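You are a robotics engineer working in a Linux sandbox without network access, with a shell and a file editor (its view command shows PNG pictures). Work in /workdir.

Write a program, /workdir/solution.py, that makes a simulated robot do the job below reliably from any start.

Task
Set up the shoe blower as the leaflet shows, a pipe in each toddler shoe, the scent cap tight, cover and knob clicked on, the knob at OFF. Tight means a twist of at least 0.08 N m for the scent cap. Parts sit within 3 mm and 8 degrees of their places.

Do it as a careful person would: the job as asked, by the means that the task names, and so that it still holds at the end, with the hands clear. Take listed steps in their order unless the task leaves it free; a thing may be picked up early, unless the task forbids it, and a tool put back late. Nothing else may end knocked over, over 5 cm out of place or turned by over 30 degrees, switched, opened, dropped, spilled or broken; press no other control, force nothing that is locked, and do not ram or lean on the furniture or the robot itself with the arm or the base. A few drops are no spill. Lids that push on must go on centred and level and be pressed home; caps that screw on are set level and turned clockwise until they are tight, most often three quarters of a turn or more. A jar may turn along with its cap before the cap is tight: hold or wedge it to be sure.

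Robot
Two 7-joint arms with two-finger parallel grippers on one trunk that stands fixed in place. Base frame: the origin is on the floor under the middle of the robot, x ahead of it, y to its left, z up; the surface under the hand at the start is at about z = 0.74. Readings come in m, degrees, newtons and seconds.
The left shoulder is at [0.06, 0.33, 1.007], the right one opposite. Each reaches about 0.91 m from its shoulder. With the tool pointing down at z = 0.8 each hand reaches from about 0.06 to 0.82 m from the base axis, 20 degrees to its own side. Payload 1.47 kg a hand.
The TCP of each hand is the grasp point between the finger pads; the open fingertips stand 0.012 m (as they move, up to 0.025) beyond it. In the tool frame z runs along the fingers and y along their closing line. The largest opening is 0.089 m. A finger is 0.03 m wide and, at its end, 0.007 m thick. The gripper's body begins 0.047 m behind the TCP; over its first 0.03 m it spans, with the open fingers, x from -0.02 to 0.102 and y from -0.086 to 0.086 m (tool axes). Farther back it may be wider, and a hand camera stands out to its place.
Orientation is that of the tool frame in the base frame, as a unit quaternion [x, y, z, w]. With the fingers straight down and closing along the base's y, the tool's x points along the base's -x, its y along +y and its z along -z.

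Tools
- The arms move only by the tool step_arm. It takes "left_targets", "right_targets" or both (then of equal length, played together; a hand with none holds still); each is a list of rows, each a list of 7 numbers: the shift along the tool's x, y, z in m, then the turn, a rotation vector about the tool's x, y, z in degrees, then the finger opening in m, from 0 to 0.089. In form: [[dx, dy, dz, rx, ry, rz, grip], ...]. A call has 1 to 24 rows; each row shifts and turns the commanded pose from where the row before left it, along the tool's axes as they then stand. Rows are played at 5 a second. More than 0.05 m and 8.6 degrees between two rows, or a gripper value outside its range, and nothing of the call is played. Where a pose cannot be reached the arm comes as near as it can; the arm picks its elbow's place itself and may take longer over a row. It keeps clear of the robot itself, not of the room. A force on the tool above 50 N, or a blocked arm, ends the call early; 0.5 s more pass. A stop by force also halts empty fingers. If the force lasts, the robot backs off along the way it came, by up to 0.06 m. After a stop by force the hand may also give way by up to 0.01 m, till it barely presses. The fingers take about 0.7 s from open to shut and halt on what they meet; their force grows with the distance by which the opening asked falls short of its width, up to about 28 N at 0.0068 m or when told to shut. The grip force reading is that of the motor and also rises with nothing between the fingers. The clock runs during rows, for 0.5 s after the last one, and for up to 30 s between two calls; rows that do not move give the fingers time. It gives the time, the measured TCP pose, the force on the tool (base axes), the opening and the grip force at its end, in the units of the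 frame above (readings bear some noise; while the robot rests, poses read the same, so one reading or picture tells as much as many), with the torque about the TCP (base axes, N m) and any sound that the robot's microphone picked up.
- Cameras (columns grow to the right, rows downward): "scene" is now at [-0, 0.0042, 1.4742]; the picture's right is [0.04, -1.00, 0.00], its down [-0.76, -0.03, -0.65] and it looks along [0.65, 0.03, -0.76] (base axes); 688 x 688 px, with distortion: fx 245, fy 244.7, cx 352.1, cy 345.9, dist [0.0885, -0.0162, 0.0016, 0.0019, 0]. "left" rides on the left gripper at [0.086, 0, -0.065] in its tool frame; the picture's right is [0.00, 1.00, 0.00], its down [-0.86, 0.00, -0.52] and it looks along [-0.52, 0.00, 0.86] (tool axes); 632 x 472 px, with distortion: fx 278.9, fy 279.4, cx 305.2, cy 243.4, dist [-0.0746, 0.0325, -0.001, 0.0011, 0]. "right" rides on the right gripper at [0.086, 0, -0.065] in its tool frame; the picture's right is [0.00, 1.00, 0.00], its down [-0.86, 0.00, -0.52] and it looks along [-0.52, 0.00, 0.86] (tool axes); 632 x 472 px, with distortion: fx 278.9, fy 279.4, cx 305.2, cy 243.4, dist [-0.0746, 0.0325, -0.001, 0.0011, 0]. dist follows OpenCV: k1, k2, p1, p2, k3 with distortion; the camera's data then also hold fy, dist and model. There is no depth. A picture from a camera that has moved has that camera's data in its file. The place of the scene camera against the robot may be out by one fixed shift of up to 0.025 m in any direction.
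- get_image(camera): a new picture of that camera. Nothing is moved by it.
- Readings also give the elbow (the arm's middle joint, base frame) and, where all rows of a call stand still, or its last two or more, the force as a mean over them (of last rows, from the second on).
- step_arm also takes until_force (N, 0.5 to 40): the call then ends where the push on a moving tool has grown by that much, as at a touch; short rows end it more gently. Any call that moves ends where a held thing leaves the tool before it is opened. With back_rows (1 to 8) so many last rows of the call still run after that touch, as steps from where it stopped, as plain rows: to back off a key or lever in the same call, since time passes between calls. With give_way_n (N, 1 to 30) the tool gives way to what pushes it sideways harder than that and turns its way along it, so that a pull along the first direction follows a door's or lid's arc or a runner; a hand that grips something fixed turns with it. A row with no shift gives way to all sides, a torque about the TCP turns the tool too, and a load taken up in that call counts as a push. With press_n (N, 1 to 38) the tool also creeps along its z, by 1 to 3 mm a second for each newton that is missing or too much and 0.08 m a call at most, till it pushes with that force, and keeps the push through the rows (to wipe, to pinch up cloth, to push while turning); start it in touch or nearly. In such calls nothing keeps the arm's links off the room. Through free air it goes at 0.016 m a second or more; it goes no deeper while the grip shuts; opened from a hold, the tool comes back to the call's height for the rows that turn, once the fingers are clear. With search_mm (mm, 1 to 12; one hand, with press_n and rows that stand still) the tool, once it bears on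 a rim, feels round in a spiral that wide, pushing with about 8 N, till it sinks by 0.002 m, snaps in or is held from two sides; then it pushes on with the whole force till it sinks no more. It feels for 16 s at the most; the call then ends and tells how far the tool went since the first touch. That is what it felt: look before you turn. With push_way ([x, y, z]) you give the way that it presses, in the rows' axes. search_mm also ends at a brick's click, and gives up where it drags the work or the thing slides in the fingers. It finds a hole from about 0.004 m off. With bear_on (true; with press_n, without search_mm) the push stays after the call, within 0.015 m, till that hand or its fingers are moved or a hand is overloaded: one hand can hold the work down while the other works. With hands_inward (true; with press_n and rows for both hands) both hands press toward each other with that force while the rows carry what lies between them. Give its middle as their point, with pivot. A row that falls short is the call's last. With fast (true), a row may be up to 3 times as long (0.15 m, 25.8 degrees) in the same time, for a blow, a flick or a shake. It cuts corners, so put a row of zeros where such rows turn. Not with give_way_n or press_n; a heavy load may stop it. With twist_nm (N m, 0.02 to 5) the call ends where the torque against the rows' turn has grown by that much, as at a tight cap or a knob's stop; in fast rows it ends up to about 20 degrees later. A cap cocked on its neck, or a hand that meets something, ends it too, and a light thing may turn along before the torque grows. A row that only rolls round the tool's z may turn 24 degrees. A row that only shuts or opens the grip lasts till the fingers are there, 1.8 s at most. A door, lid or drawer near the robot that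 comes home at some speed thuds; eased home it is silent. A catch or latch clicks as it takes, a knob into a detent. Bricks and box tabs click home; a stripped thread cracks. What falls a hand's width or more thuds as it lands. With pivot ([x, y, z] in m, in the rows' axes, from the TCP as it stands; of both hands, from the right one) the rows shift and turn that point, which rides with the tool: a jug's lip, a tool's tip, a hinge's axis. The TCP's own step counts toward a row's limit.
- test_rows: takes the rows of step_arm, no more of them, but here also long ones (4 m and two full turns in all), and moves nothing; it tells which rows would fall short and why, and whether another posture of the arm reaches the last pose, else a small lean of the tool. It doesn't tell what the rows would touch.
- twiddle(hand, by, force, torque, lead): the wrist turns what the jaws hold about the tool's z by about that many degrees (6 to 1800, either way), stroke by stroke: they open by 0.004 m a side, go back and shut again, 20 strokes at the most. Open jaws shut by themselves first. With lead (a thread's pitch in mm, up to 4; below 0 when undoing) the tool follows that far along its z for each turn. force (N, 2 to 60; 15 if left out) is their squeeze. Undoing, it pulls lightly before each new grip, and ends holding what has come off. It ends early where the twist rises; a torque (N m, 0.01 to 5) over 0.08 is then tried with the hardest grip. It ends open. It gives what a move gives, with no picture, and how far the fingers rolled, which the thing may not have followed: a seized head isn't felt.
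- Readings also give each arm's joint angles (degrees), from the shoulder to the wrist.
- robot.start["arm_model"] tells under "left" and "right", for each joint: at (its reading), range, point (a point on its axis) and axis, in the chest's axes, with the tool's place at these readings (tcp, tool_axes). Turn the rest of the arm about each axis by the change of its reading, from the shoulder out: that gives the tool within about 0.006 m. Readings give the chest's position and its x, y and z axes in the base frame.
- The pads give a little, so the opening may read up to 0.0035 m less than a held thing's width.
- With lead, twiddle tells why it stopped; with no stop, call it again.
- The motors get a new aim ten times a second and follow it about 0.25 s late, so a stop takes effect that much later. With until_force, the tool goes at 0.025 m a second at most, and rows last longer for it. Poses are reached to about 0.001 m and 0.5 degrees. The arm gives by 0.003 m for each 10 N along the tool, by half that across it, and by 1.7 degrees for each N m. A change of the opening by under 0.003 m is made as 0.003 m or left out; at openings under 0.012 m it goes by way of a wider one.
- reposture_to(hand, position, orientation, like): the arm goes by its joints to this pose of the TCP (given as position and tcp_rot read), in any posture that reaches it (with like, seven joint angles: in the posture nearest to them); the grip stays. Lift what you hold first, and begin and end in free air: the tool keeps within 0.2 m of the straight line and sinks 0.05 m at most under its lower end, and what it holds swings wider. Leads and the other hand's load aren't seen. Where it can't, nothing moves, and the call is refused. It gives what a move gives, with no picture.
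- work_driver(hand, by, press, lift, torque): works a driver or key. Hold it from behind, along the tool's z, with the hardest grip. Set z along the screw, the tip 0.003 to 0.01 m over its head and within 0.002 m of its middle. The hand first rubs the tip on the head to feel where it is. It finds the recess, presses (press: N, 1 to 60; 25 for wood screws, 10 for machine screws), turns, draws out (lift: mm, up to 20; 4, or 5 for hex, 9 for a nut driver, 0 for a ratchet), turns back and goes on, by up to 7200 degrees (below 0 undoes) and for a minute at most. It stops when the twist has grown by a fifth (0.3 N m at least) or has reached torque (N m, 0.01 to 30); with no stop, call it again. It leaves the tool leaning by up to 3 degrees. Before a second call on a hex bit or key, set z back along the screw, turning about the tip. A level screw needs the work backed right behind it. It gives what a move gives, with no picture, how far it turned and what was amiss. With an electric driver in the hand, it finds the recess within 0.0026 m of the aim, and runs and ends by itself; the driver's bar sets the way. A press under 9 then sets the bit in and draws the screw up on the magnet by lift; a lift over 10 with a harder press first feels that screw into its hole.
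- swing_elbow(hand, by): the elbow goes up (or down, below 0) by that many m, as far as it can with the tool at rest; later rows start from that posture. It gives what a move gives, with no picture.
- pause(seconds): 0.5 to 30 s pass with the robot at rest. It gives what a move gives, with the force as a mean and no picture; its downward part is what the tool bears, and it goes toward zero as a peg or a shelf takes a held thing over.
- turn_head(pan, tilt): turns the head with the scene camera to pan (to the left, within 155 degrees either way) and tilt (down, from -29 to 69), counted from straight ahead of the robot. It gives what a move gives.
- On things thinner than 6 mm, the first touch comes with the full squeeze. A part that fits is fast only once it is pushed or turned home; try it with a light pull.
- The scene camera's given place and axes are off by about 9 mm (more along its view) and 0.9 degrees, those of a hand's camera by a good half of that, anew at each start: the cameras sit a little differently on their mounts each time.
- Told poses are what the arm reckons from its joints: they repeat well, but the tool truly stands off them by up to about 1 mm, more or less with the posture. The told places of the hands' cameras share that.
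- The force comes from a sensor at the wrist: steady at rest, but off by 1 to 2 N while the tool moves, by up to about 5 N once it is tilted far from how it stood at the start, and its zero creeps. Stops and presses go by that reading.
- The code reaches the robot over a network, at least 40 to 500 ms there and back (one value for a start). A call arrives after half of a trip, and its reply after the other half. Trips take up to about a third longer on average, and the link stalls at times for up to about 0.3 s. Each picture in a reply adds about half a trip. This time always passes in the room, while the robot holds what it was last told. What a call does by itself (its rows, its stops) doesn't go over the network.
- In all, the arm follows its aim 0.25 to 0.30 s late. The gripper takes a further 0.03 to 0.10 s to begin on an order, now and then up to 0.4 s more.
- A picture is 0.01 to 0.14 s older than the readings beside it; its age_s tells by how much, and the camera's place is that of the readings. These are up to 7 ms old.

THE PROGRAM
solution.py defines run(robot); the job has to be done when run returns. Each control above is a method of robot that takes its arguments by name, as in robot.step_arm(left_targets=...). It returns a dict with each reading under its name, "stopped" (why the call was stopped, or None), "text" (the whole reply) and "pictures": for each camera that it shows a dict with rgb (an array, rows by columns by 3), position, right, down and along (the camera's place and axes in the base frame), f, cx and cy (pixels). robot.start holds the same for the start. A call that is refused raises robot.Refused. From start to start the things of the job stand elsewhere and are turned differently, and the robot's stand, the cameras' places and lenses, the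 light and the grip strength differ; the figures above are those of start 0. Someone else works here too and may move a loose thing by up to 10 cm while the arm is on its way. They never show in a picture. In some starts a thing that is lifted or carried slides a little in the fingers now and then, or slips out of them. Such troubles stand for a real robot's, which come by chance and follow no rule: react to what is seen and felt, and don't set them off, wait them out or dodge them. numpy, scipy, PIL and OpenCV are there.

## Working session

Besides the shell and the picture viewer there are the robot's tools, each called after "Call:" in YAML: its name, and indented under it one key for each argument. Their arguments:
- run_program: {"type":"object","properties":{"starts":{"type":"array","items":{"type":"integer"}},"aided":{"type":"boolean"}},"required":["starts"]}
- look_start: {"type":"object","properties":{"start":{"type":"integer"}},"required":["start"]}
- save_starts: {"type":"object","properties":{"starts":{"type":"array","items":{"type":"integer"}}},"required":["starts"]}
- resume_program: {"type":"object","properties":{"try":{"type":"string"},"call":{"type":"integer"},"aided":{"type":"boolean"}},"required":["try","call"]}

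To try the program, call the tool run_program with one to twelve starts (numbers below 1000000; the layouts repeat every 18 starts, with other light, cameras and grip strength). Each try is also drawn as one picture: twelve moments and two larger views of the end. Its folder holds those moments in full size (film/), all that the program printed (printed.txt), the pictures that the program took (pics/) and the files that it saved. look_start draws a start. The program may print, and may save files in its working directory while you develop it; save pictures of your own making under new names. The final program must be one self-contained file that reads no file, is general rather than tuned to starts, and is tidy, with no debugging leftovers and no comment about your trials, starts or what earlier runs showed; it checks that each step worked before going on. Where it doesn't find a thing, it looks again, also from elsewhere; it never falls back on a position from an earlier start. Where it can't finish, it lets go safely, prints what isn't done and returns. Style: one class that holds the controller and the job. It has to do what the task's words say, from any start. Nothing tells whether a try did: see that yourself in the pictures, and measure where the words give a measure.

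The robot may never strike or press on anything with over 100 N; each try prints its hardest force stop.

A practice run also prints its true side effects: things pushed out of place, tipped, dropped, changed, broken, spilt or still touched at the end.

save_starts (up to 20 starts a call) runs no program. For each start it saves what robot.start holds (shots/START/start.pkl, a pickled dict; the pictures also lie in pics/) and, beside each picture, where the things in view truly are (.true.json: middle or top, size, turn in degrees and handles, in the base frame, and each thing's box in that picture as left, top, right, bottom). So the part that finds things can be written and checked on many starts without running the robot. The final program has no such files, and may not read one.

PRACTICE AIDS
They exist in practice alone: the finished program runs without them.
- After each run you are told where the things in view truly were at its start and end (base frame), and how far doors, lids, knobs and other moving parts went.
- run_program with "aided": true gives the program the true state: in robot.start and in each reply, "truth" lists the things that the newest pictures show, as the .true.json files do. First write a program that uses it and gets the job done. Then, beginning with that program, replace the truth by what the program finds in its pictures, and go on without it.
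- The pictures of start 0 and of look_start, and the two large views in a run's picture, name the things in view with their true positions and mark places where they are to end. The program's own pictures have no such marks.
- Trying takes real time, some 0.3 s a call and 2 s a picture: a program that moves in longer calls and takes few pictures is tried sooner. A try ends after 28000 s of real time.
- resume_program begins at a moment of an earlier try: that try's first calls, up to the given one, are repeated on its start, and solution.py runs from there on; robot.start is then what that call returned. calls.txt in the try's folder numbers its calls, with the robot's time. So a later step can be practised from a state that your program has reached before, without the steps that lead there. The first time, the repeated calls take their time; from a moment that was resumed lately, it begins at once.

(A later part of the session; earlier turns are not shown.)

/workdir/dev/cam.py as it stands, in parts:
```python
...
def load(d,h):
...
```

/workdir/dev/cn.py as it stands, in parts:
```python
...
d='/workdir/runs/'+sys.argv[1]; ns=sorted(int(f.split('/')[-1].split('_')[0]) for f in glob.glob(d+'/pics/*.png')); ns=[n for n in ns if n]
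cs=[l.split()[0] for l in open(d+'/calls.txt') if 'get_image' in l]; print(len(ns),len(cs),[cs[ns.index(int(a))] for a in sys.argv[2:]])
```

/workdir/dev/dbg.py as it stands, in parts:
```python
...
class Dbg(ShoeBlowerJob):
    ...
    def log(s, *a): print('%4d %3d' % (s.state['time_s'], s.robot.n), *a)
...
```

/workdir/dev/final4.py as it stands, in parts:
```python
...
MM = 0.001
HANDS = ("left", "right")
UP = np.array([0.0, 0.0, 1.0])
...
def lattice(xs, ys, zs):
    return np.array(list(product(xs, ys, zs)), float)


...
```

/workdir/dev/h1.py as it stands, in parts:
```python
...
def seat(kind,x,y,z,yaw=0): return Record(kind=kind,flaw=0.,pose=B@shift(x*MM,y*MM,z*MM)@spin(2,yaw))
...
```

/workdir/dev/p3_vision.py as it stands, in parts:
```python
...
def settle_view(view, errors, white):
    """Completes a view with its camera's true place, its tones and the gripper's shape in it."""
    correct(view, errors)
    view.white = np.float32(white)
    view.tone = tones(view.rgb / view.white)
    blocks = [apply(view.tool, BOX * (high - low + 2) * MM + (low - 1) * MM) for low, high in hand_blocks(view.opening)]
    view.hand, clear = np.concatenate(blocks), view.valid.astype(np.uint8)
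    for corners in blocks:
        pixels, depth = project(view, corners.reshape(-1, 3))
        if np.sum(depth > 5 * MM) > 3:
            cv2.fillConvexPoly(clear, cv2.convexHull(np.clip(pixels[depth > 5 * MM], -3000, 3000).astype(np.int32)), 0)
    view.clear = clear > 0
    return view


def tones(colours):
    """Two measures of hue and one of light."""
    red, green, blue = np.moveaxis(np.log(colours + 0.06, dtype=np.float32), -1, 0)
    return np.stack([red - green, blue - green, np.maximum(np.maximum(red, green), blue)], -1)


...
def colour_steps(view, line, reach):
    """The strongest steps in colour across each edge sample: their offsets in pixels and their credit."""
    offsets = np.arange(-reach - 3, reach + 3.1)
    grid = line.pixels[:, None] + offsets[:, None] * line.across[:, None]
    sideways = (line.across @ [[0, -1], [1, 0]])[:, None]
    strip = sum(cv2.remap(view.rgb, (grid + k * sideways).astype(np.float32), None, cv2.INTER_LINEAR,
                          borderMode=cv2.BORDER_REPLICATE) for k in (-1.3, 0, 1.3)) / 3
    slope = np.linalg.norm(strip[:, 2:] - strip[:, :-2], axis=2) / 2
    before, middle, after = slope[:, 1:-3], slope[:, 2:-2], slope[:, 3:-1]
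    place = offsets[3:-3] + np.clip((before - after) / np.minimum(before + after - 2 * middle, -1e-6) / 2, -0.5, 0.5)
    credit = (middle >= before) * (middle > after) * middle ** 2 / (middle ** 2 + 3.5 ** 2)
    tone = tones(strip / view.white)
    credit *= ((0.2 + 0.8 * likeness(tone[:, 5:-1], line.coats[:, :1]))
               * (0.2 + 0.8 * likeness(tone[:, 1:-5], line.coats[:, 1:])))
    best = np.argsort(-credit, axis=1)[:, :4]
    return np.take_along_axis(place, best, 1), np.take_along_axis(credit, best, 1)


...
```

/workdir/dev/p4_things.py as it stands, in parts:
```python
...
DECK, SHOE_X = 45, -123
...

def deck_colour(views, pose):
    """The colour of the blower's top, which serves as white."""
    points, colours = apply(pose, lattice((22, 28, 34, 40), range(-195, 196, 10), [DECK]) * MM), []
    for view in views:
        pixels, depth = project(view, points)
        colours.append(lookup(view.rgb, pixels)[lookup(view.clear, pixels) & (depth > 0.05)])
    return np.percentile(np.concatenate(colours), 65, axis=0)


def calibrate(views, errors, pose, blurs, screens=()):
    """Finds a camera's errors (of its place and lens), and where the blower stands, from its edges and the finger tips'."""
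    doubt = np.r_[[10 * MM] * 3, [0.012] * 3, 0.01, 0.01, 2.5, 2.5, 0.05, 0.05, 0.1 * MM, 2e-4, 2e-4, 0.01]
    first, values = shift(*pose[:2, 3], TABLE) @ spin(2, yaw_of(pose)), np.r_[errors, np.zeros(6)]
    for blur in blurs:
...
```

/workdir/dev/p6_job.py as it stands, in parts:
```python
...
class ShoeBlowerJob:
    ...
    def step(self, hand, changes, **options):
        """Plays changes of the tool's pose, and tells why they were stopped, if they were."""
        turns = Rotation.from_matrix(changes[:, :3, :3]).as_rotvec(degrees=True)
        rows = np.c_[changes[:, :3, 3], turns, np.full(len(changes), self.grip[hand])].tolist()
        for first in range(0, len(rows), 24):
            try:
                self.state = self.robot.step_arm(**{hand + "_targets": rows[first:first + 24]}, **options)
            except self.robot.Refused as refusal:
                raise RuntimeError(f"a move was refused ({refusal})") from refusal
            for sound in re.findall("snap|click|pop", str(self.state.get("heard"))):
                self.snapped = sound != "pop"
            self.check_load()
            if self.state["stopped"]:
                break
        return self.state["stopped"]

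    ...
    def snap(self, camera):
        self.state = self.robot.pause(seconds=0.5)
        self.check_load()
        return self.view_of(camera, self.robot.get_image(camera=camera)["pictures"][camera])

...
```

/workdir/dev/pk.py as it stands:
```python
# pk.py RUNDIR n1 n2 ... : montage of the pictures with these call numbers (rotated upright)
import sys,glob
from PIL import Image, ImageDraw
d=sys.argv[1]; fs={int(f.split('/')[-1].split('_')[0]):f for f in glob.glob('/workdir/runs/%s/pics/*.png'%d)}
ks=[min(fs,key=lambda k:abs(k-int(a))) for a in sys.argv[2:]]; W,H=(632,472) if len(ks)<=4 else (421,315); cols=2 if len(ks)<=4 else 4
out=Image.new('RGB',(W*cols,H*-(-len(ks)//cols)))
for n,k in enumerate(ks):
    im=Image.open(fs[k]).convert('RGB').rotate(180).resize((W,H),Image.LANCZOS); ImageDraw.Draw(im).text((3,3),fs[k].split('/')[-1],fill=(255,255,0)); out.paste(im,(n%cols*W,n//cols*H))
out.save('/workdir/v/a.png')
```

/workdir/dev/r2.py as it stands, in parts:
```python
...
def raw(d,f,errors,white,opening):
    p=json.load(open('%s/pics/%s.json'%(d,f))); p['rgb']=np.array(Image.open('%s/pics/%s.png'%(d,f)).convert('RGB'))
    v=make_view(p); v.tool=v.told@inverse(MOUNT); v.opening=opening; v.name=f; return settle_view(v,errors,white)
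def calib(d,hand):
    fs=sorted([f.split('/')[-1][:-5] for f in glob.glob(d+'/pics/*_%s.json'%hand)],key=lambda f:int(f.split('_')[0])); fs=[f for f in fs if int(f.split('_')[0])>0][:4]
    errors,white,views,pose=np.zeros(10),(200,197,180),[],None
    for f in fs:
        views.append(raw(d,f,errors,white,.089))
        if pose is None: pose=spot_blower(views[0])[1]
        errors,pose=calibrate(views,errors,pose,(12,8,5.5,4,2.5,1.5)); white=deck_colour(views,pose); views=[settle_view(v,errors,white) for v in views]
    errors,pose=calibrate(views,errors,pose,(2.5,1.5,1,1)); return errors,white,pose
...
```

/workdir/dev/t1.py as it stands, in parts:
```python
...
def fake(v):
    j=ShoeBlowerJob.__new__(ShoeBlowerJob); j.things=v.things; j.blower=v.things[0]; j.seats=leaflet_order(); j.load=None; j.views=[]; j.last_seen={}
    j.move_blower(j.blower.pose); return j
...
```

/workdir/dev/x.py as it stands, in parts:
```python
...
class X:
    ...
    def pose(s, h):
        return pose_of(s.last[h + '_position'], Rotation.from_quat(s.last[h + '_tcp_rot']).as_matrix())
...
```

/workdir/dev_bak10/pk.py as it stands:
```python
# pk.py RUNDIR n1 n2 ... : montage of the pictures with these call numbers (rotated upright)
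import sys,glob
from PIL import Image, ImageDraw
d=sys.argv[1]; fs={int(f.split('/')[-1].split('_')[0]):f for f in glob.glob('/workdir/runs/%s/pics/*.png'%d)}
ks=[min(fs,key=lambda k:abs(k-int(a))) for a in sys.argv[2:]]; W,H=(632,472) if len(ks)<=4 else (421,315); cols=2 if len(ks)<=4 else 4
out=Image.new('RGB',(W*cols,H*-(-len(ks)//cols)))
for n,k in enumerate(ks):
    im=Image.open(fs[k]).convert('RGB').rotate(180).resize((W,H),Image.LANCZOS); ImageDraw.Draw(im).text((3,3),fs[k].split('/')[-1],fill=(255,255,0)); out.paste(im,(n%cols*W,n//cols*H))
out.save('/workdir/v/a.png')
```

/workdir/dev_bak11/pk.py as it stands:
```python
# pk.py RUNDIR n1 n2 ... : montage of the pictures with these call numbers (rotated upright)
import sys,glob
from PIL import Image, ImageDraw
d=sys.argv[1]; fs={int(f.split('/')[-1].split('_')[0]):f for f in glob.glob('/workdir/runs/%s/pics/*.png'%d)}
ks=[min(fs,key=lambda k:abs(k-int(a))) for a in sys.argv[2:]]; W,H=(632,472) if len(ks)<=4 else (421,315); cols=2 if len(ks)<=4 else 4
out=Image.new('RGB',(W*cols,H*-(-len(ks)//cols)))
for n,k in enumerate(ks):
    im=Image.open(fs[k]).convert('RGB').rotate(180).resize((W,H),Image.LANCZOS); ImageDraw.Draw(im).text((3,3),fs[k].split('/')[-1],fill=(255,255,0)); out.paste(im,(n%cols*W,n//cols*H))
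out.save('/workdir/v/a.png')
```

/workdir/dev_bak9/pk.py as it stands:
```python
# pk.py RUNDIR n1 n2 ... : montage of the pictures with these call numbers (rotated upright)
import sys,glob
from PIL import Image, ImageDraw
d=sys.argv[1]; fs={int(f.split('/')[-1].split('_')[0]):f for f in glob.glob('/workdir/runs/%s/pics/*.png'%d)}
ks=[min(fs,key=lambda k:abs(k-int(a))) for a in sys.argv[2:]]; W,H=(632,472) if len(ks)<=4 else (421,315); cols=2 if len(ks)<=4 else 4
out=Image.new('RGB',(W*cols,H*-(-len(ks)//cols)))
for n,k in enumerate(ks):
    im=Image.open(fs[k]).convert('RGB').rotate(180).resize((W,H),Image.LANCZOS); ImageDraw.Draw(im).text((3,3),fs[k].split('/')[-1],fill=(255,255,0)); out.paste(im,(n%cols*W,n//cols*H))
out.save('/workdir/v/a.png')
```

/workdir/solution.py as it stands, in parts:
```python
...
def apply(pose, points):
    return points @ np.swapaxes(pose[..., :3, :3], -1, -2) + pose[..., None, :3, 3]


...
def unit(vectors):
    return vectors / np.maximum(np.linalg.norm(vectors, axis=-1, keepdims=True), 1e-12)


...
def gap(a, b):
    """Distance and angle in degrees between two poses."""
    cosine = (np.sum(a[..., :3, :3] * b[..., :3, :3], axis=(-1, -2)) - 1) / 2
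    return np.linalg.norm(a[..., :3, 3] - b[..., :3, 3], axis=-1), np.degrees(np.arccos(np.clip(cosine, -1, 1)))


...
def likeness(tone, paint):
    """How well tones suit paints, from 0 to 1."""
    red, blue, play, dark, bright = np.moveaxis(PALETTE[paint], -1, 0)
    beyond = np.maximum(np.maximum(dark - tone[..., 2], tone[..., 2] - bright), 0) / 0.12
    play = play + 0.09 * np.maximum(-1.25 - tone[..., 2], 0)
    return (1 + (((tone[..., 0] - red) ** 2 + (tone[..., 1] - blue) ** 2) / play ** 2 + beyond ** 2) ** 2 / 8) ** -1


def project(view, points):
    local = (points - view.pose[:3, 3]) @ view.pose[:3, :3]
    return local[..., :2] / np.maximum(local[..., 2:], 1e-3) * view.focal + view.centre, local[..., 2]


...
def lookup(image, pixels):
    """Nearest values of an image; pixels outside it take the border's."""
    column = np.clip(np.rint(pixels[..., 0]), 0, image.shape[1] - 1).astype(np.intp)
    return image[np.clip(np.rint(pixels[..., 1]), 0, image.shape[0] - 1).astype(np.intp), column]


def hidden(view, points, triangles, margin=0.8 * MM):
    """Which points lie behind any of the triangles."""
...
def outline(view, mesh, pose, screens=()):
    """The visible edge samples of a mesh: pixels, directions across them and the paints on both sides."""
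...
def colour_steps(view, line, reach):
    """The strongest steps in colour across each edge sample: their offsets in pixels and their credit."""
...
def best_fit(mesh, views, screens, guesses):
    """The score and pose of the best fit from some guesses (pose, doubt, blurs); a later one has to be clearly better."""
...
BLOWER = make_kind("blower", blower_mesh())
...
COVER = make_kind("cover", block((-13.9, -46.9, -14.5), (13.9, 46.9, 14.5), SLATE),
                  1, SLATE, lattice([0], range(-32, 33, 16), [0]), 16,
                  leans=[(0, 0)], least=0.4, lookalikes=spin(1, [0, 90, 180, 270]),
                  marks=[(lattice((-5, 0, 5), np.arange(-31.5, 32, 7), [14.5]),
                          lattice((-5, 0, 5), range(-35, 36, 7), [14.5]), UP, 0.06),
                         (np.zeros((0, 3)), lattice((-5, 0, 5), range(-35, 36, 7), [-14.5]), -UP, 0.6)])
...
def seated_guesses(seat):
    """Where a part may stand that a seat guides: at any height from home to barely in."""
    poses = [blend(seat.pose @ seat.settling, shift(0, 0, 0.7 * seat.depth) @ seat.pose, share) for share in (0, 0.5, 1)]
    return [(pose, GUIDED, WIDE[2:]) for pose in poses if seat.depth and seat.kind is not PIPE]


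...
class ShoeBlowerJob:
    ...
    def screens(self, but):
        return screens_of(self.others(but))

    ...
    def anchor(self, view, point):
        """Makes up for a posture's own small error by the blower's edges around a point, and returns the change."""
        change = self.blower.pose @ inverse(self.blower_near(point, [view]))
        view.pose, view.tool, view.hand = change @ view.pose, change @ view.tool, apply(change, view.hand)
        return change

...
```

View /workdir/v/a.png

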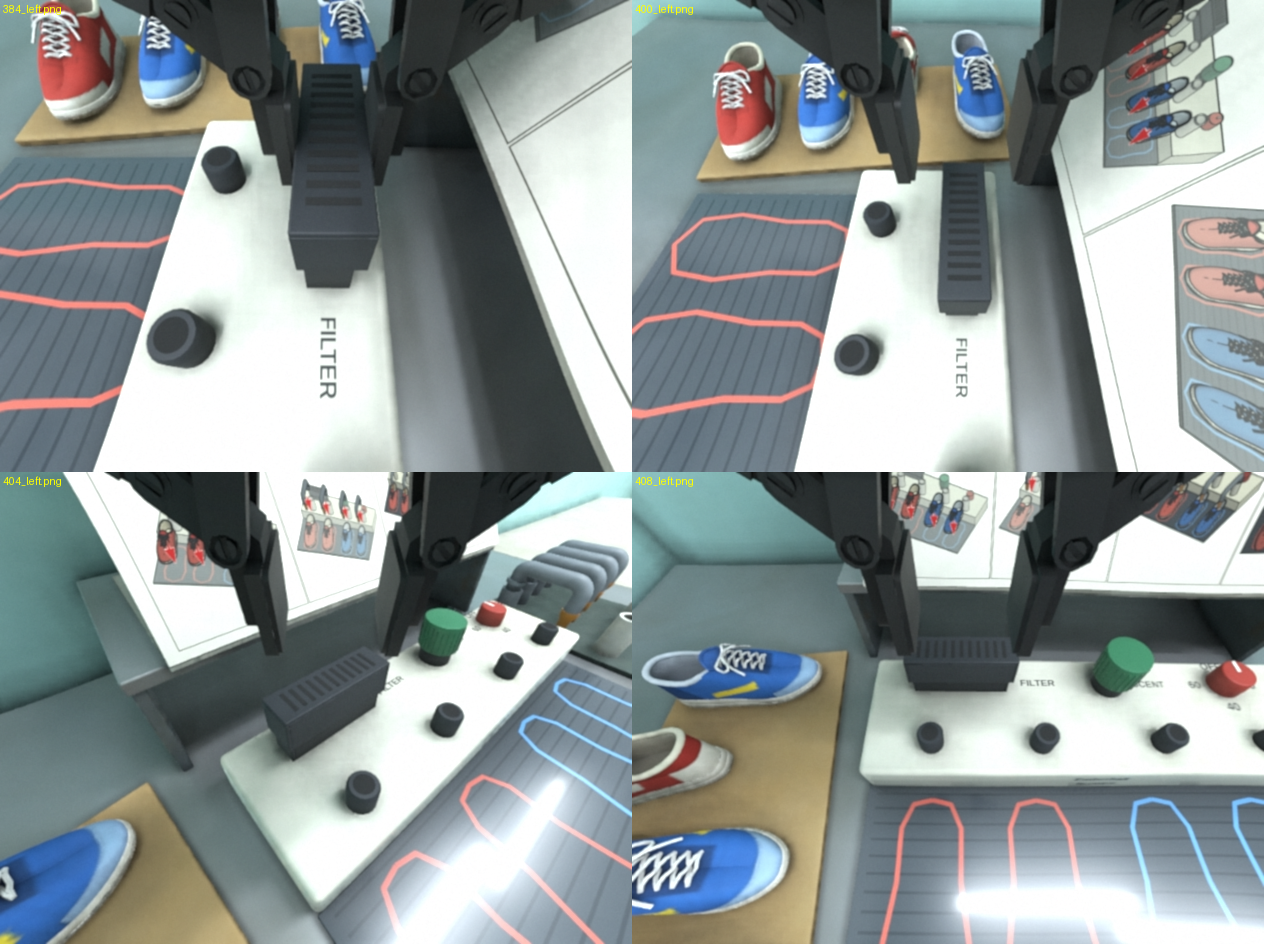

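```bash
cd /workdir && sed -n 1,20p solution.py; sed -n 150,170p solution.py; grep -n "PALETTE" -A14 solution.py | head -40; cat > dev/s1.py <<'E'
exec(open('/workdir/dev/r2.py').read().split("if __name__=='__main__':\n    d=")[0])
d='/workdir/runs/036_start149'; errors,white,pose=calib(d,'left'); print(pose[:3,3],white,errors)
def parts(mesh,pose,views,screens):
    out=[]
    for view in views:
        line=outline(view,mesh,pose,screens); places,credit=colour_steps(view,line,3)
        e=line.weight@np.max(credit*np.exp(-.5*(places/1.2)**2),1)/line.weight.sum()
        points,normals=apply(pose,mesh.skin),mesh.normals@pose[:3,:3].T
        px,dp=project(view,points); w=np.sum(normals*unit(view.pose[:3,3]-points),1)>0.2
        w[w]=~hidden(view,points[w],np.concatenate([apply(pose,mesh.triangles),view.hand]))
        t=lookup(view.tone,px[w]); out.append((view.name,round(e,2),int(line.weight.sum()),round(float(likeness(t,mesh.paints[w]).mean()),2),np.percentile(t,[10,50,90],axis=0).round(2).T.tolist()))
    return out
if __name__=='__main__':
  vs=[raw(d,'%d_left'%n,errors,white,.045) for n in (400,404,408,411,414,417,420)]
  v=vs[0]; v.things=[Record(kind=BLOWER,pose=pose)]; j=fake(v); seat=[s for s in j.seats if s.kind is COVER][0]
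  for v in vs: print(V(j.anchor(v,seat.pose[:3,3])[:3,3]*1e3))
  s,p=best_fit(COVER.mesh,vs[:2],j.screens(None),seated_guesses(seat)); print(s,V((p-seat.pose)[:3,3]*1e3),gap(p,seat.pose))
  for o in parts(COVER.mesh,seat.pose,vs,j.screens(None)): print(o)
E
python3 dev/s1.py
```

```text
"""Sets up the shoe blower from its leaflet with two arms and their hand cameras."""
import re
from contextlib import suppress
from itertools import islice, product
from types import SimpleNamespace as Record

import cv2
import numpy as np
from scipy.ndimage import gaussian_filter, maximum_filter
from scipy.spatial import cKDTree
from scipy.spatial.transform import Rotation

MM = 0.001
HANDS = ("left", "right")
UP = np.array([0.0, 0.0, 1.0])
OPEN = 0.089


# ---------------------------------------------------------------- poses (4 x 4 matrices)

        strain = (4 * (outward[..., None] - 0.2) ** 2 + (q[..., 4] / 90) ** 2 + np.maximum(0, 1 - margin / 25) ** 2 * 2
                  + np.maximum(0, (62 - q[..., 3]) / 9) ** 2 + np.maximum(0, (25 - q[..., 5]) / 30) ** 2
                  + np.maximum(0, 1 - np.abs(q[..., 1]) / 12) ** 2 + np.maximum(0, np.abs(q[..., 0]) / 90 - 1) ** 2)
        usable = ((margin > 4) & (q[..., 3] > 36) & (np.abs(q[..., 4]) < 110)
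                  & ((elbow[..., 2] > 0.02) & (outward > -0.45))[..., None])
    shape = q.shape[:-4] + (-1,)
    return q.reshape(shape + (7,)), np.where(usable, strain, np.inf).reshape(shape)

# ---------------------------------------------------------------- shapes (given in mm, kept in m)

ANY, CREAM, WHITE, BLACK, SLATE, GREY, ORANGE, GREEN, RED, BLUE, AZURE, PINK, SKY = range(13)
# For each paint, against the blower's cream: log red/green, log blue/green, their play, the least and most log light.
PALETTE = np.array([
    (0.0, 0.0, 99.0, -9.0, 9.0), (-0.01, 0.01, 0.035, -1.0, 0.4), (-0.02, 0.03, 0.09, -0.6, 0.4),
    (-0.04, 0.06, 0.06, -3.0, -1.05), (-0.03, 0.09, 0.04, -3.0, -0.7), (-0.08, 0.1, 0.035, -1.15, -0.2),
    (0.29, -0.52, 0.13, -1.3, 0.3), (-0.5, -0.2, 0.12, -1.4, 0.0), (0.75, -0.02, 0.18, -1.1, 0.2),
    (-0.45, 0.5, 0.13, -1.1, 0.2), (-0.39, 0.32, 0.08, -1.0, 0.1), (0.4, 0.01, 0.13, -0.6, 0.3),
    (-0.29, 0.29, 0.08, -0.25, 0.4)], np.float32)


def spread_along(starts, ends, spacing):
162:PALETTE = np.array([
163-    (0.0, 0.0, 99.0, -9.0, 9.0), (-0.01, 0.01, 0.035, -1.0, 0.4), (-0.02, 0.03, 0.09, -0.6, 0.4),
164-    (-0.04, 0.06, 0.06, -3.0, -1.05), (-0.03, 0.09, 0.04, -3.0, -0.7), (-0.08, 0.1, 0.035, -1.15, -0.2),
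165-    (0.29, -0.52, 0.13, -1.3, 0.3), (-0.5, -0.2, 0.12, -1.4, 0.0), (0.75, -0.02, 0.18, -1.1, 0.2),
166-    (-0.45, 0.5, 0.13, -1.1, 0.2), (-0.39, 0.32, 0.08, -1.0, 0.1), (0.4, 0.01, 0.13, -0.6, 0.3),
167-    (-0.29, 0.29, 0.08, -0.25, 0.4)], np.float32)
168-
169-
170-def spread_along(starts, ends, spacing):
171-    """Evenly spaced points on many segments, with the segment that each belongs to."""
172-    counts = np.ceil(np.linalg.norm(ends - starts, axis=1) / spacing - 1e-6).astype(int)
173-    owner = np.repeat(np.arange(len(counts)), counts)
174-    share = (np.arange(len(owner)) - np.repeat(np.cumsum(counts) - counts, counts) + 0.5) / counts[owner]
175-    return starts[owner] + share[:, None] * (ends - starts)[owner], owner
176-
--
323:    red, blue, play, dark, bright = np.moveaxis(PALETTE[paint], -1, 0)
324-    beyond = np.maximum(np.maximum(dark - tone[..., 2], tone[..., 2] - bright), 0) / 0.12
325-    play = play + 0.09 * np.maximum(-1.25 - tone[..., 2], 0)
326-    return (1 + (((tone[..., 0] - red) ** 2 + (tone[..., 1] - blue) ** 2) / play ** 2 + beyond ** 2) ** 2 / 8) ** -1
327-
328-
329-def project(view, points):
330-    local = (points - view.pose[:3, 3]) @ view.pose[:3, :3]
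331-    return local[..., :2] / np.maximum(local[..., 2:], 1e-3) * view.focal + view.centre, local[..., 2]
332-
333-
334-def shows(view, point):
335-    """Whether a point lies well within a picture, and near enough."""
336-    pixel, depth = project(view, point)
337-    return bool(0.05 < depth < 0.5 and np.all(np.abs(pixel - view.centre) < 0.8 * view.centre))
[ 0.7  0.1  0.7] [ 254.1  254.7  254.2] [ 0.   0.  -0.   0.  -0.  -0.   0.   0.  -0.5  1.1]
(0.8 -0.7 -1.6)
(-0.3 0.0 -1.2)
(-0.4 -0.1 -0.6)
(-0.8 0.3 -0.4)
(-0.6 0.6 -0.6)
(0.6 0.0 -0.8)
(-0.1 0.1 -0.1)
0.18109742271358145 (-0.2 0.2 -0.5) (np.float64(0.0005613367164927819), np.float64(0.31293256030731137))
('400_left', np.float64(0.32), 450, 0.35, [[-0.12, -0.08, -0.06], [-0.0, 0.04, 0.06], [-1.2, -0.96, -0.81]])
('404_left', np.float64(0.23), 530, 0.38, [[-0.13, -0.08, -0.07], [0.01, 0.04, 0.06], [-1.16, -1.03, -0.87]])
('408_left', np.float64(0.28), 365, 0.39, [[-0.1, -0.09, -0.08], [0.02, 0.04, 0.06], [-1.24, -1.15, -1.01]])
('411_left', np.float64(0.28), 390, 0.39, [[-0.1, -0.09, -0.08], [0.03, 0.05, 0.06], [-1.19, -1.07, -0.94]])
('414_left', np.float64(0.29), 396, 0.39, [[-0.13, -0.08, -0.07], [0.01, 0.03, 0.06], [-1.39, -1.01, -0.88]])
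('417_left', np.float64(0.38), 393, 0.58, [[-0.11, -0.08, -0.06], [-0.02, 0.02, 0.05], [-1.78, -1.3, -0.82]])
('420_left', np.float64(0.19), 398, 0.26, [[-0.11, -0.09, -0.08], [0.01, 0.03, 0.05], [-1.19, -1.05, -0.97]])
```

```bash
cd /workdir; nproc; cat > dev/s2.py <<'E'
exec(open('/workdir/dev/r2.py').read().split("if __name__=='__main__':\n    d=")[0])
from multiprocessing import Pool
def one(a):
    d,h=a
    try: errors,white,pose=calib(d,h)
    except Exception as e: return None
    fs=sorted([f.split('/')[-1][:-5] for f in glob.glob(d+'/pics/*_%s.json'%h)],key=lambda f:int(f.split('_')[0])); fs=[f for f in fs if int(f.split('_')[0])>0][:4]
    return d,h,errors,white,pose,fs
if __name__=='__main__':
    ds=sorted(sum([glob.glob('/workdir/runs/%s_start*'%r) for r in '023 024 027 030 031 032 036'.split()],[]))
    with Pool(4) as P: R=[r for r in P.map(one,[(d,h) for d in ds for h in HANDS]) if r]
    pickle.dump(R,open('/workdir/dev/cal.pkl','wb'))
    for d,h,e,w,p,fs in R: print(d[-3:],h[0],w.round().astype(int),end=' | ')
E
OMP_NUM_THREADS=1 timeout 550 python3 dev/s2.py
```

```text
2
108 l [ 177  180  168] | 108 r [ 206  199  180] | 109 l [ 211  215  198] | 109 r [ 202  219  209] | 110 l [ 170  165  146] | 110 r [ 208  204  186] | 111 l [ 207  202  186] | 111 r [ 213  204  186] | 112 l [ 192  190  173] | 112 r [ 204  217  210] | 113 l [ 184  180  161] | 113 r [ 182  174  154] | 114 l [ 254  238  201] | 114 r [ 221  220  192] | 115 l [ 186  182  164] | 115 r [ 189  179  158] | 116 l [ 205  200  179] | 116 r [ 213  206  184] | 117 l [ 204  206  191] | 117 r [ 156  151  137] | 118 l [ 178  176  163] | 118 r [ 224  221  198] | 119 l [ 188  191  177] | 119 r [ 197  195  180] | 120 l [ 174  170  152] | 120 r [ 199  181  157] | 121 l [ 210  202  182] | 121 r [ 205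  201  178] | 122 l [ 225  220  202] | 122 r [ 201  201  180] | 123 l [ 209  203  181] | 123 r [ 213  210  185] | 124 l [ 188  183  162] | 124 r [ 189  183  161] | 125 l [ 196  189  164] | 125 r [ 164  162  143] | 126 l [ 167  163  140] | 126 r [ 181  173  149] | 127 l [ 205  210  199] | 127 r [ 212  209  191] | 128 l [ 194  191  179] | 128 r [ 211  207  185] | 129 l [ 182  189  180] | 129 r [ 195  198  184] | 130 l [ 227  217  198] | 130 r [ 211  206  182] | 131 l [ 168  166  148] | 131 r [ 186  185  165] | 132 l [ 192  195  179] | 132 r [ 191  193  178] | 133 l [ 206  204  189] | 133 r [ 196  189  179] | 134 l [ 183  180  160] | 134 r [ 186  187  168] | 135 l [ 176  174  158] | 135 r [ 187  187  171] | 136 l [ 201  189  168] | 136 r [ 209  202  185] | 137 l [ 194  194  176] | 137 r [ 228  227  203] | 138 l [ 187  184  171] | 138 r [ 206  199  181] | 139 l [ 157  159  153] | 139 r [ 140  146  135] | 140 l [ 175  178  159] | 140 r [ 198  188  167] | 141 l [ 197  194  177] | 141 r [ 206  193  171] | 142 l [ 197  197  175] | 142 r [ 206  211  199] | 143 l [ 204  200  182] | 143 r [ 203  192  173] | 144 l [ 192  191  174] | 144 r [ 175  181  173] | 145 l [ 195  194  182] | 145 r [ 205  200  186] | 146 l [ 180  179  162] | 146 r [ 176  178  161] | 147 l [ 187  190  183] | 147 r [ 199  203  198] | 148 l [ 185  183  172] | 148 r [ 175  172  161] | 149 l [ 254  255  254] | 149 r [ 201  207  193] | 
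```

```bash
cd /workdir && cat > dev/s3.py <<'E'
exec(open('/workdir/dev/r2.py').read().split("if __name__=='__main__':\n    d=")[0])
R=pickle.load(open('/workdir/dev/cal.pkl','rb'))
def samp(views,pose,pts,n):
    out=[]
    for v in views:
        P=apply(pose,pts*MM); px,dp=project(v,P); ok=lookup(v.clear,px)&(dp>.05)&(unit(v.pose[:3,3]-P)@(pose[:3,:3]@n)>.2)
        out.append(lookup(v.rgb,px)[ok])
    return np.concatenate(out)
hue=lambda c:np.log(c[...,[0,2]]/c[...,1:2])
D=[]
for d,h,e,w,p,fs in R:
    vs=[raw(d,f,e,w,.089) for f in fs]
    top=samp(vs,p,lattice((22,28,34,40),range(-195,196,10),[45]),UP); fr=samp(vs,p,lattice([-28.5],range(-195,196,10),[15,22,29,36]),np.array([-1.,0,0]))
    mat=samp(vs,p,lattice([-60,-100,-140,-180],[-102,0,102],[6]),UP); 
    f=np.percentile(fr,65,axis=0); m=np.median(mat,0)
    D.append(np.r_[hue(f)-hue(w),np.log(f[1]/w[1]),hue(m)-hue(w),np.log(m[1]/w[1]),len(fr)])
    if w.max()>226: print(d[-3:],h,w.round(),f.round(),m.round(),D[-1].round(2),'unclipped top',np.mean(top.max(1)<248).round(2),np.percentile(top[top.max(1)<248],65,axis=0).round(), np.percentile(top,[5,20,35,50],axis=0).round().tolist())
np.set_printoptions(precision=3,suppress=True); print(np.percentile(D,[0,5,50,95,100],axis=0))
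E
python3 dev/s3.py; python3 dev/pk.py 036_start149 5 9 12 16 21 25 28 32
```

```text
114 left [ 254.  238.  201.] [ 163.  153.  130.] [ 103.  107.  101.] [  0.    0.   -0.4  -0.1   0.1  -0.8 243. ] unclipped top 0.53 [ 237.  220.  186.] [[71.0, 68.0, 63.0], [221.0, 205.0, 174.0], [237.0, 220.0, 186.0], [247.0, 229.0, 194.0]]
130 left [ 227.  217.  198.] [ 146.  142.  129.] [ 90.  94.  97.] [ -0.   -0.   -0.4  -0.1   0.1  -0.8 236. ] unclipped top 1.0 [ 227.  218.  198.] [[111.0, 106.0, 99.0], [200.0, 192.0, 175.0], [212.0, 203.0, 185.0], [220.0, 211.0, 193.0]]
137 right [ 228.  227.  203.] [ 146.  148.  136.] [ 84.  91.  93.] [ -0.    0.   -0.4  -0.1   0.1  -0.9 262. ] unclipped top 1.0 [ 228.  227.  203.] [[65.0, 66.0, 63.0], [200.0, 200.0, 181.0], [216.0, 215.0, 193.0], [222.0, 222.0, 198.0]]
149 left [ 254.  255.  254.] [ 166.  177.  169.] [ 105.  120.  130.] [ -0.1  -0.   -0.4  -0.1   0.1  -0.8 240. ] unclipped top 0.32 [ 227.  239.  230.] [[94.0, 103.0, 102.0], [227.0, 239.0, 229.0], [240.0, 251.0, 242.0], [248.0, 254.0, 250.0]]
[[ -0.063  -0.043  -0.557  -0.167   0.083  -0.96  228.   ]
 [ -0.035  -0.007  -0.525  -0.153   0.108  -0.925 233.15 ]
 [ -0.015   0.009  -0.426  -0.113   0.123  -0.858 251.   ]
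 [ -0.002   0.026  -0.332  -0.077   0.137  -0.797 266.85 ]
 [  0.001   0.032  -0.294  -0.072   0.144  -0.756 273.   ]]
```

View /workdir/v/a.png

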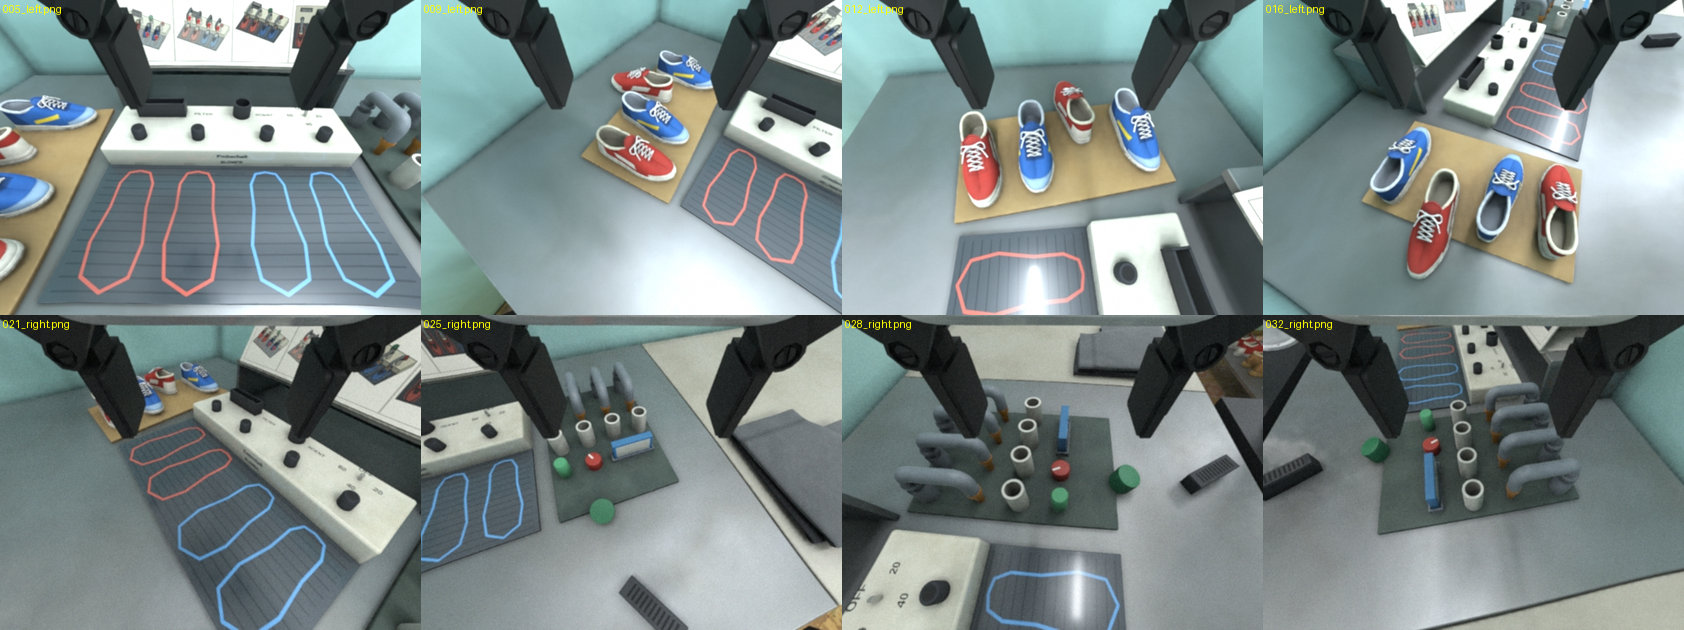

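```bash
cd /workdir && grep -n "tones(" dev/p*.py dev/dbg.py && python3 - <<'E'
def rep(p,old,new):
    s=open(p).read(); assert s.count(old)==1,(p,old); open(p,'w').write(s.replace(old,new))
rep('dev/p3_vision.py','view.tone = tones(view.rgb / view.white)','view.tone = tones(view.rgb, view.white)')
rep('dev/p3_vision.py','tone = tones(strip / view.white)','tone = tones(strip, view.white)')
rep('dev/p3_vision.py','''def tones(colours):
    """Two measures of hue and one of light."""
    red, green, blue = np.moveaxis(np.log(colours + 0.06, dtype=np.float32), -1, 0)
''','''def tones(colours, white):
    """Two measures of hue and one of light; with a camera that overexposes white, clipped colours count as white."""
    ceiling = 250 / white.max() if white.max() > 235 else np.inf
    red, green, blue = np.moveaxis(np.log(np.minimum(colours / white, ceiling) + 0.06, dtype=np.float32), -1, 0)
''')
rep('dev/p4_things.py','''def deck_colour(views, pose):
    """The colour of the blower's top, which serves as white."""
    points, colours = apply(pose, lattice((22, 28, 34, 40), range(-195, 196, 10), [DECK]) * MM), []
    for view in views:
        pixels, depth = project(view, points)
        colours.append(lookup(view.rgb, pixels)[lookup(view.clear, pixels) & (depth > 0.05)])
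    return np.percentile(np.concatenate(colours), 65, axis=0)
''','''def deck_colour(views, pose):
    """The colour of the blower's top, which serves as white; if that is overexposed, the shaded front tells it."""
    def colour_of(xs, zs, normal):
        points, colours = apply(pose, lattice(xs, range(-195, 196, 10), zs) * MM), []
        for view in views:
            pixels, depth = project(view, points)
            facing = unit(view.pose[:3, 3] - points) @ pose[:3, :3] @ normal > 0.2
            colours.append(lookup(view.rgb, pixels)[lookup(view.clear, pixels) & (depth > 0.05) & facing])
        return np.percentile(np.concatenate([*colours, [view.white]]), 65, axis=0)

    top = colour_of((22, 28, 34, 40), [DECK], UP)
    return top if top.max() < 248 else colour_of([-28.5], (15, 22, 29, 36), (-1, 0, 0)) * (1.56, 1.54, 1.52)
''')
E
python3 dev/s1.py
```

```text
dev/p3_vision.py:38:    view.tone = tones(view.rgb / view.white)
dev/p3_vision.py:49:def tones(colours):
dev/p3_vision.py:127:    tone = tones(strip / view.white)
[ 0.7  0.1  0.7] [ 259.1  272.9  259.5] [ 0.   0.  -0.   0.  -0.  -0.   0.   0.  -0.5  1.1]
(0.8 -0.7 -1.6)
(-0.3 0.1 -1.3)
(-0.4 -0.1 -0.6)
(-0.8 0.3 -0.5)
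(-0.6 0.5 -0.5)
(0.7 0.0 -0.9)
(-0.1 0.2 -0.1)
0.5665367094003645 (-0.2 0.2 -0.4) (np.float64(0.0005037411483914811), np.float64(0.36441210098965293))
('400_left', np.float64(0.68), 450, 0.86, [[-0.08, -0.04, -0.02], [0.04, 0.08, 0.1], [-1.22, -0.98, -0.83]])
('404_left', np.float64(0.47), 530, 0.89, [[-0.09, -0.04, -0.03], [0.05, 0.07, 0.1], [-1.18, -1.05, -0.89]])
('408_left', np.float64(0.64), 366, 0.96, [[-0.06, -0.05, -0.04], [0.06, 0.08, 0.1], [-1.25, -1.16, -1.02]])
('411_left', np.float64(0.64), 390, 0.96, [[-0.06, -0.05, -0.04], [0.07, 0.08, 0.1], [-1.2, -1.09, -0.96]])
('414_left', np.float64(0.62), 396, 0.92, [[-0.09, -0.04, -0.03], [0.05, 0.07, 0.1], [-1.41, -1.03, -0.9]])
('417_left', np.float64(0.67), 393, 0.93, [[-0.08, -0.04, -0.02], [0.01, 0.05, 0.09], [-1.8, -1.32, -0.84]])
('420_left', np.float64(0.5), 398, 0.89, [[-0.07, -0.05, -0.04], [0.05, 0.07, 0.09], [-1.21, -1.06, -0.99]])
```

```bash
cd /workdir && cat > dev/s4.py <<'E'
exec(open('/workdir/dev/r2.py').read().split("if __name__=='__main__':\n    d=")[0])
R=pickle.load(open('/workdir/dev/cal.pkl','rb'))
for d,h,e,w,p,fs in R:
    vs=[raw(d,f,e,w,.089) for f in fs]; n=deck_colour(vs,p); n1=deck_colour([raw(d,fs[0],e,(200,197,180),.089)],p)
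    if np.abs(n-w).max()>1.5 or n1.max()>240: print(d[-3:],h,w.round(),n.round(),n1.round())
print('done')
E
python3 dev/s4.py; cat dev/last.py; python3 dev/last.py 036 -1 -3
```

```text
114 left [ 254.  238.  201.] [ 255.  236.  198.] [ 249.  233.  195.]
149 left [ 254.  255.  254.] [ 259.  273.  258.] [ 259.  277.  268.]
done
import sys,glob
from PIL import Image, ImageDraw
ds=sorted(glob.glob('/workdir/runs/%s_*'%sys.argv[1])); k=[int(a) for a in sys.argv[2:]] or [-1]; W,H=632*2//3,472*2//3
ims=[(d,sorted(glob.glob(d+'/pics/*.png'),key=lambda f:int(f.split('/')[-1].split('_')[0]))[i]) for d in ds for i in k]; cols=3 if len(k)==1 else 4
out=Image.new('RGB',(W*cols,H*-(-len(ims)//cols)))
for n,(d,f) in enumerate(ims):
    im=Image.open(f).convert('RGB').rotate(180).resize((W,H),Image.LANCZOS); ImageDraw.Draw(im).text((3,3),d.split('_')[-1]+' '+f.split('/')[-1],fill=(255,255,0)); out.paste(im,(n%cols*W,n//cols*H))
out.save('/workdir/v/a.png')
```

View /workdir/v/a.png

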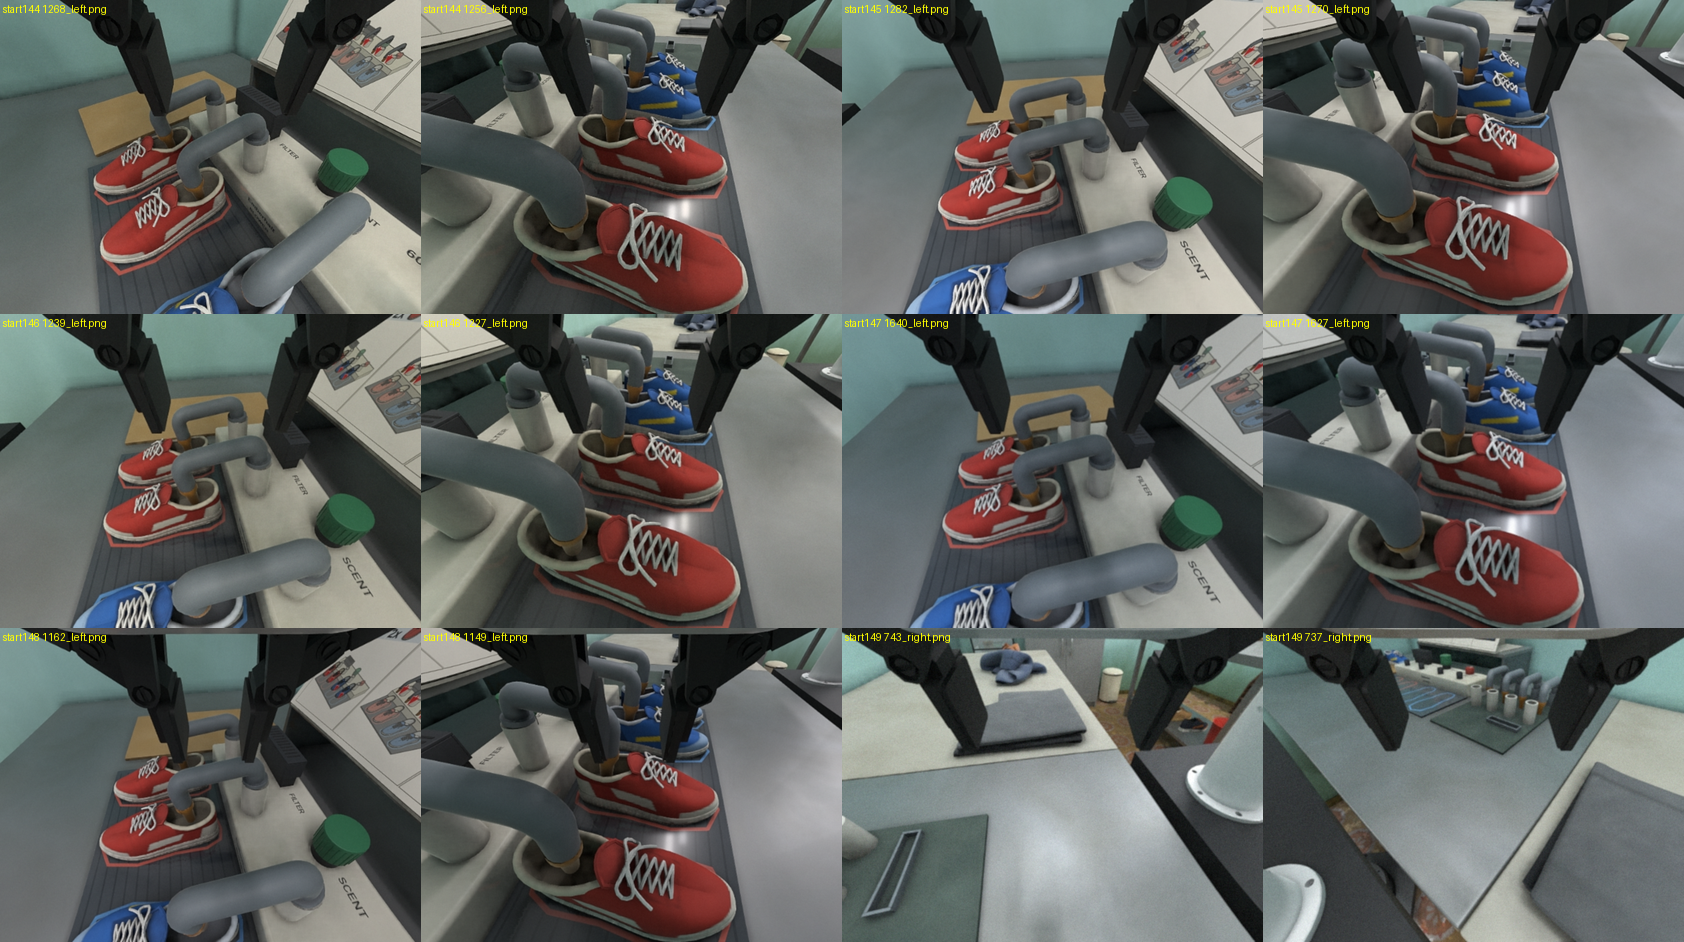

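```bash
cd /workdir && cat > dev/srch.py <<'E'
# srch.py RUNDIR : picture numbers where a search (3+ looks in a row without a step call in between) begins
import sys,glob
for r in sys.argv[1:]:
    d='/workdir/runs/'+r; ns=sorted(int(f.split('/')[-1].split('_')[0]) for f in glob.glob(d+'/pics/*.png')); ns=[n for n in ns if n]
    L=[l.split() for l in open(d+'/calls.txt') if l[0].isdigit()]; k=0; run=[]; steps=0; out=[]
    for l in L:
        if l[3]=='get_image':
            if steps>1:
                if len(run)>3: out.append((run[0][1],[n for n,_ in run]))
                run=[]
            run.append((ns[k],l[1])); k+=1; steps=0
        elif l[3]=='step_arm': steps+=1
    if len(run)>3: out.append((run[0][1],[n for n,_ in run]))
    print(r)
    for t,o in out: i=ns.index(o[0]); print('  t',t,'before',ns[max(i-4,0):i],'looks',o[:9],len(o))
E
python3 dev/srch.py 036_start146 036_start147 036_start148
```

```text
036_start146
  t 7.7 before [] looks [5, 9, 12, 16, 22, 26, 30, 34] 8
  t 877.4 before [535, 541, 554, 557] looks [565, 568, 572, 575] 4
  t 1719.1 before [1104, 1109, 1122, 1128] looks [1135, 1138, 1141, 1144, 1148, 1151] 6
  t 1805.9 before [1165, 1172, 1176, 1179] looks [1191, 1194, 1199, 1206, 1213, 1220, 1227, 1234, 1239] 9
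036_start147
  t 7.8 before [] looks [5, 9, 12, 16, 22, 26, 30, 34] 8
  t 823.4 before [529, 546, 549, 553] looks [557, 561, 565, 568] 4
  t 860.5 before [561, 565, 568, 576] looks [581, 585, 589, 592] 4
  t 1774.6 before [1221, 1227, 1237, 1242] looks [1258, 1261, 1266, 1273, 1280, 1287, 1294, 1301, 1306] 9
  t 2068.8 before [1454, 1459, 1462, 1467] looks [1473, 1477, 1484, 1491, 1498, 1505, 1512, 1519, 1524] 9
  t 2220.8 before [1566, 1570, 1575, 1579] looks [1585, 1592, 1599, 1606, 1613, 1620, 1627, 1635, 1640] 9
036_start148
  t 8.4 before [] looks [5, 9, 13, 17, 23, 27, 31, 35, 42] 10
  t 954.0 before [547, 553, 564, 567] looks [582, 585, 589, 592, 595] 5
  t 1748.8 before [1078, 1084, 1095, 1100] looks [1113, 1116, 1121, 1128, 1135, 1142, 1149, 1156, 1162] 9
```

```bash
cd /workdir && ls runs/036_start147/pics/*.png | xargs -n1 basename | sed 's/.png//;s/_left/l/;s/_right/r/' | sort -n | awk '$1+0>1200' | tr '\n' ' '; python3 dev/pk.py 036_start147 546 549 553 557 576 581 1266 1273 1280 1287 1294 1301
```

```text
1204r 1208l 1215r 1221r 1227r 1237r 1242r 1258r 1261r 1266l 1273l 1280l 1287l 1294l 1301l 1306l 1315r 1320r 1326r 1330r 1336r 1342r 1349r 1354r 1360r 1364r 1372r 1378r 1387r 1392r 1398r 1402r 1408r 1414r 1421r 1426r 1429r 1433r 1440r 1446r 1454l 1459l 1462l 1467l 1473l 1477l 1484l 1491l 1498l 1505l 1512l 1519l 1524l 1532l 1536l 1542l 1547l 1553l 1559l 1566l 1570l 1575l 1579l 1585l 1592l 1599l 1606l 1613l 1620l 1627l 1635l 1640l 
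```

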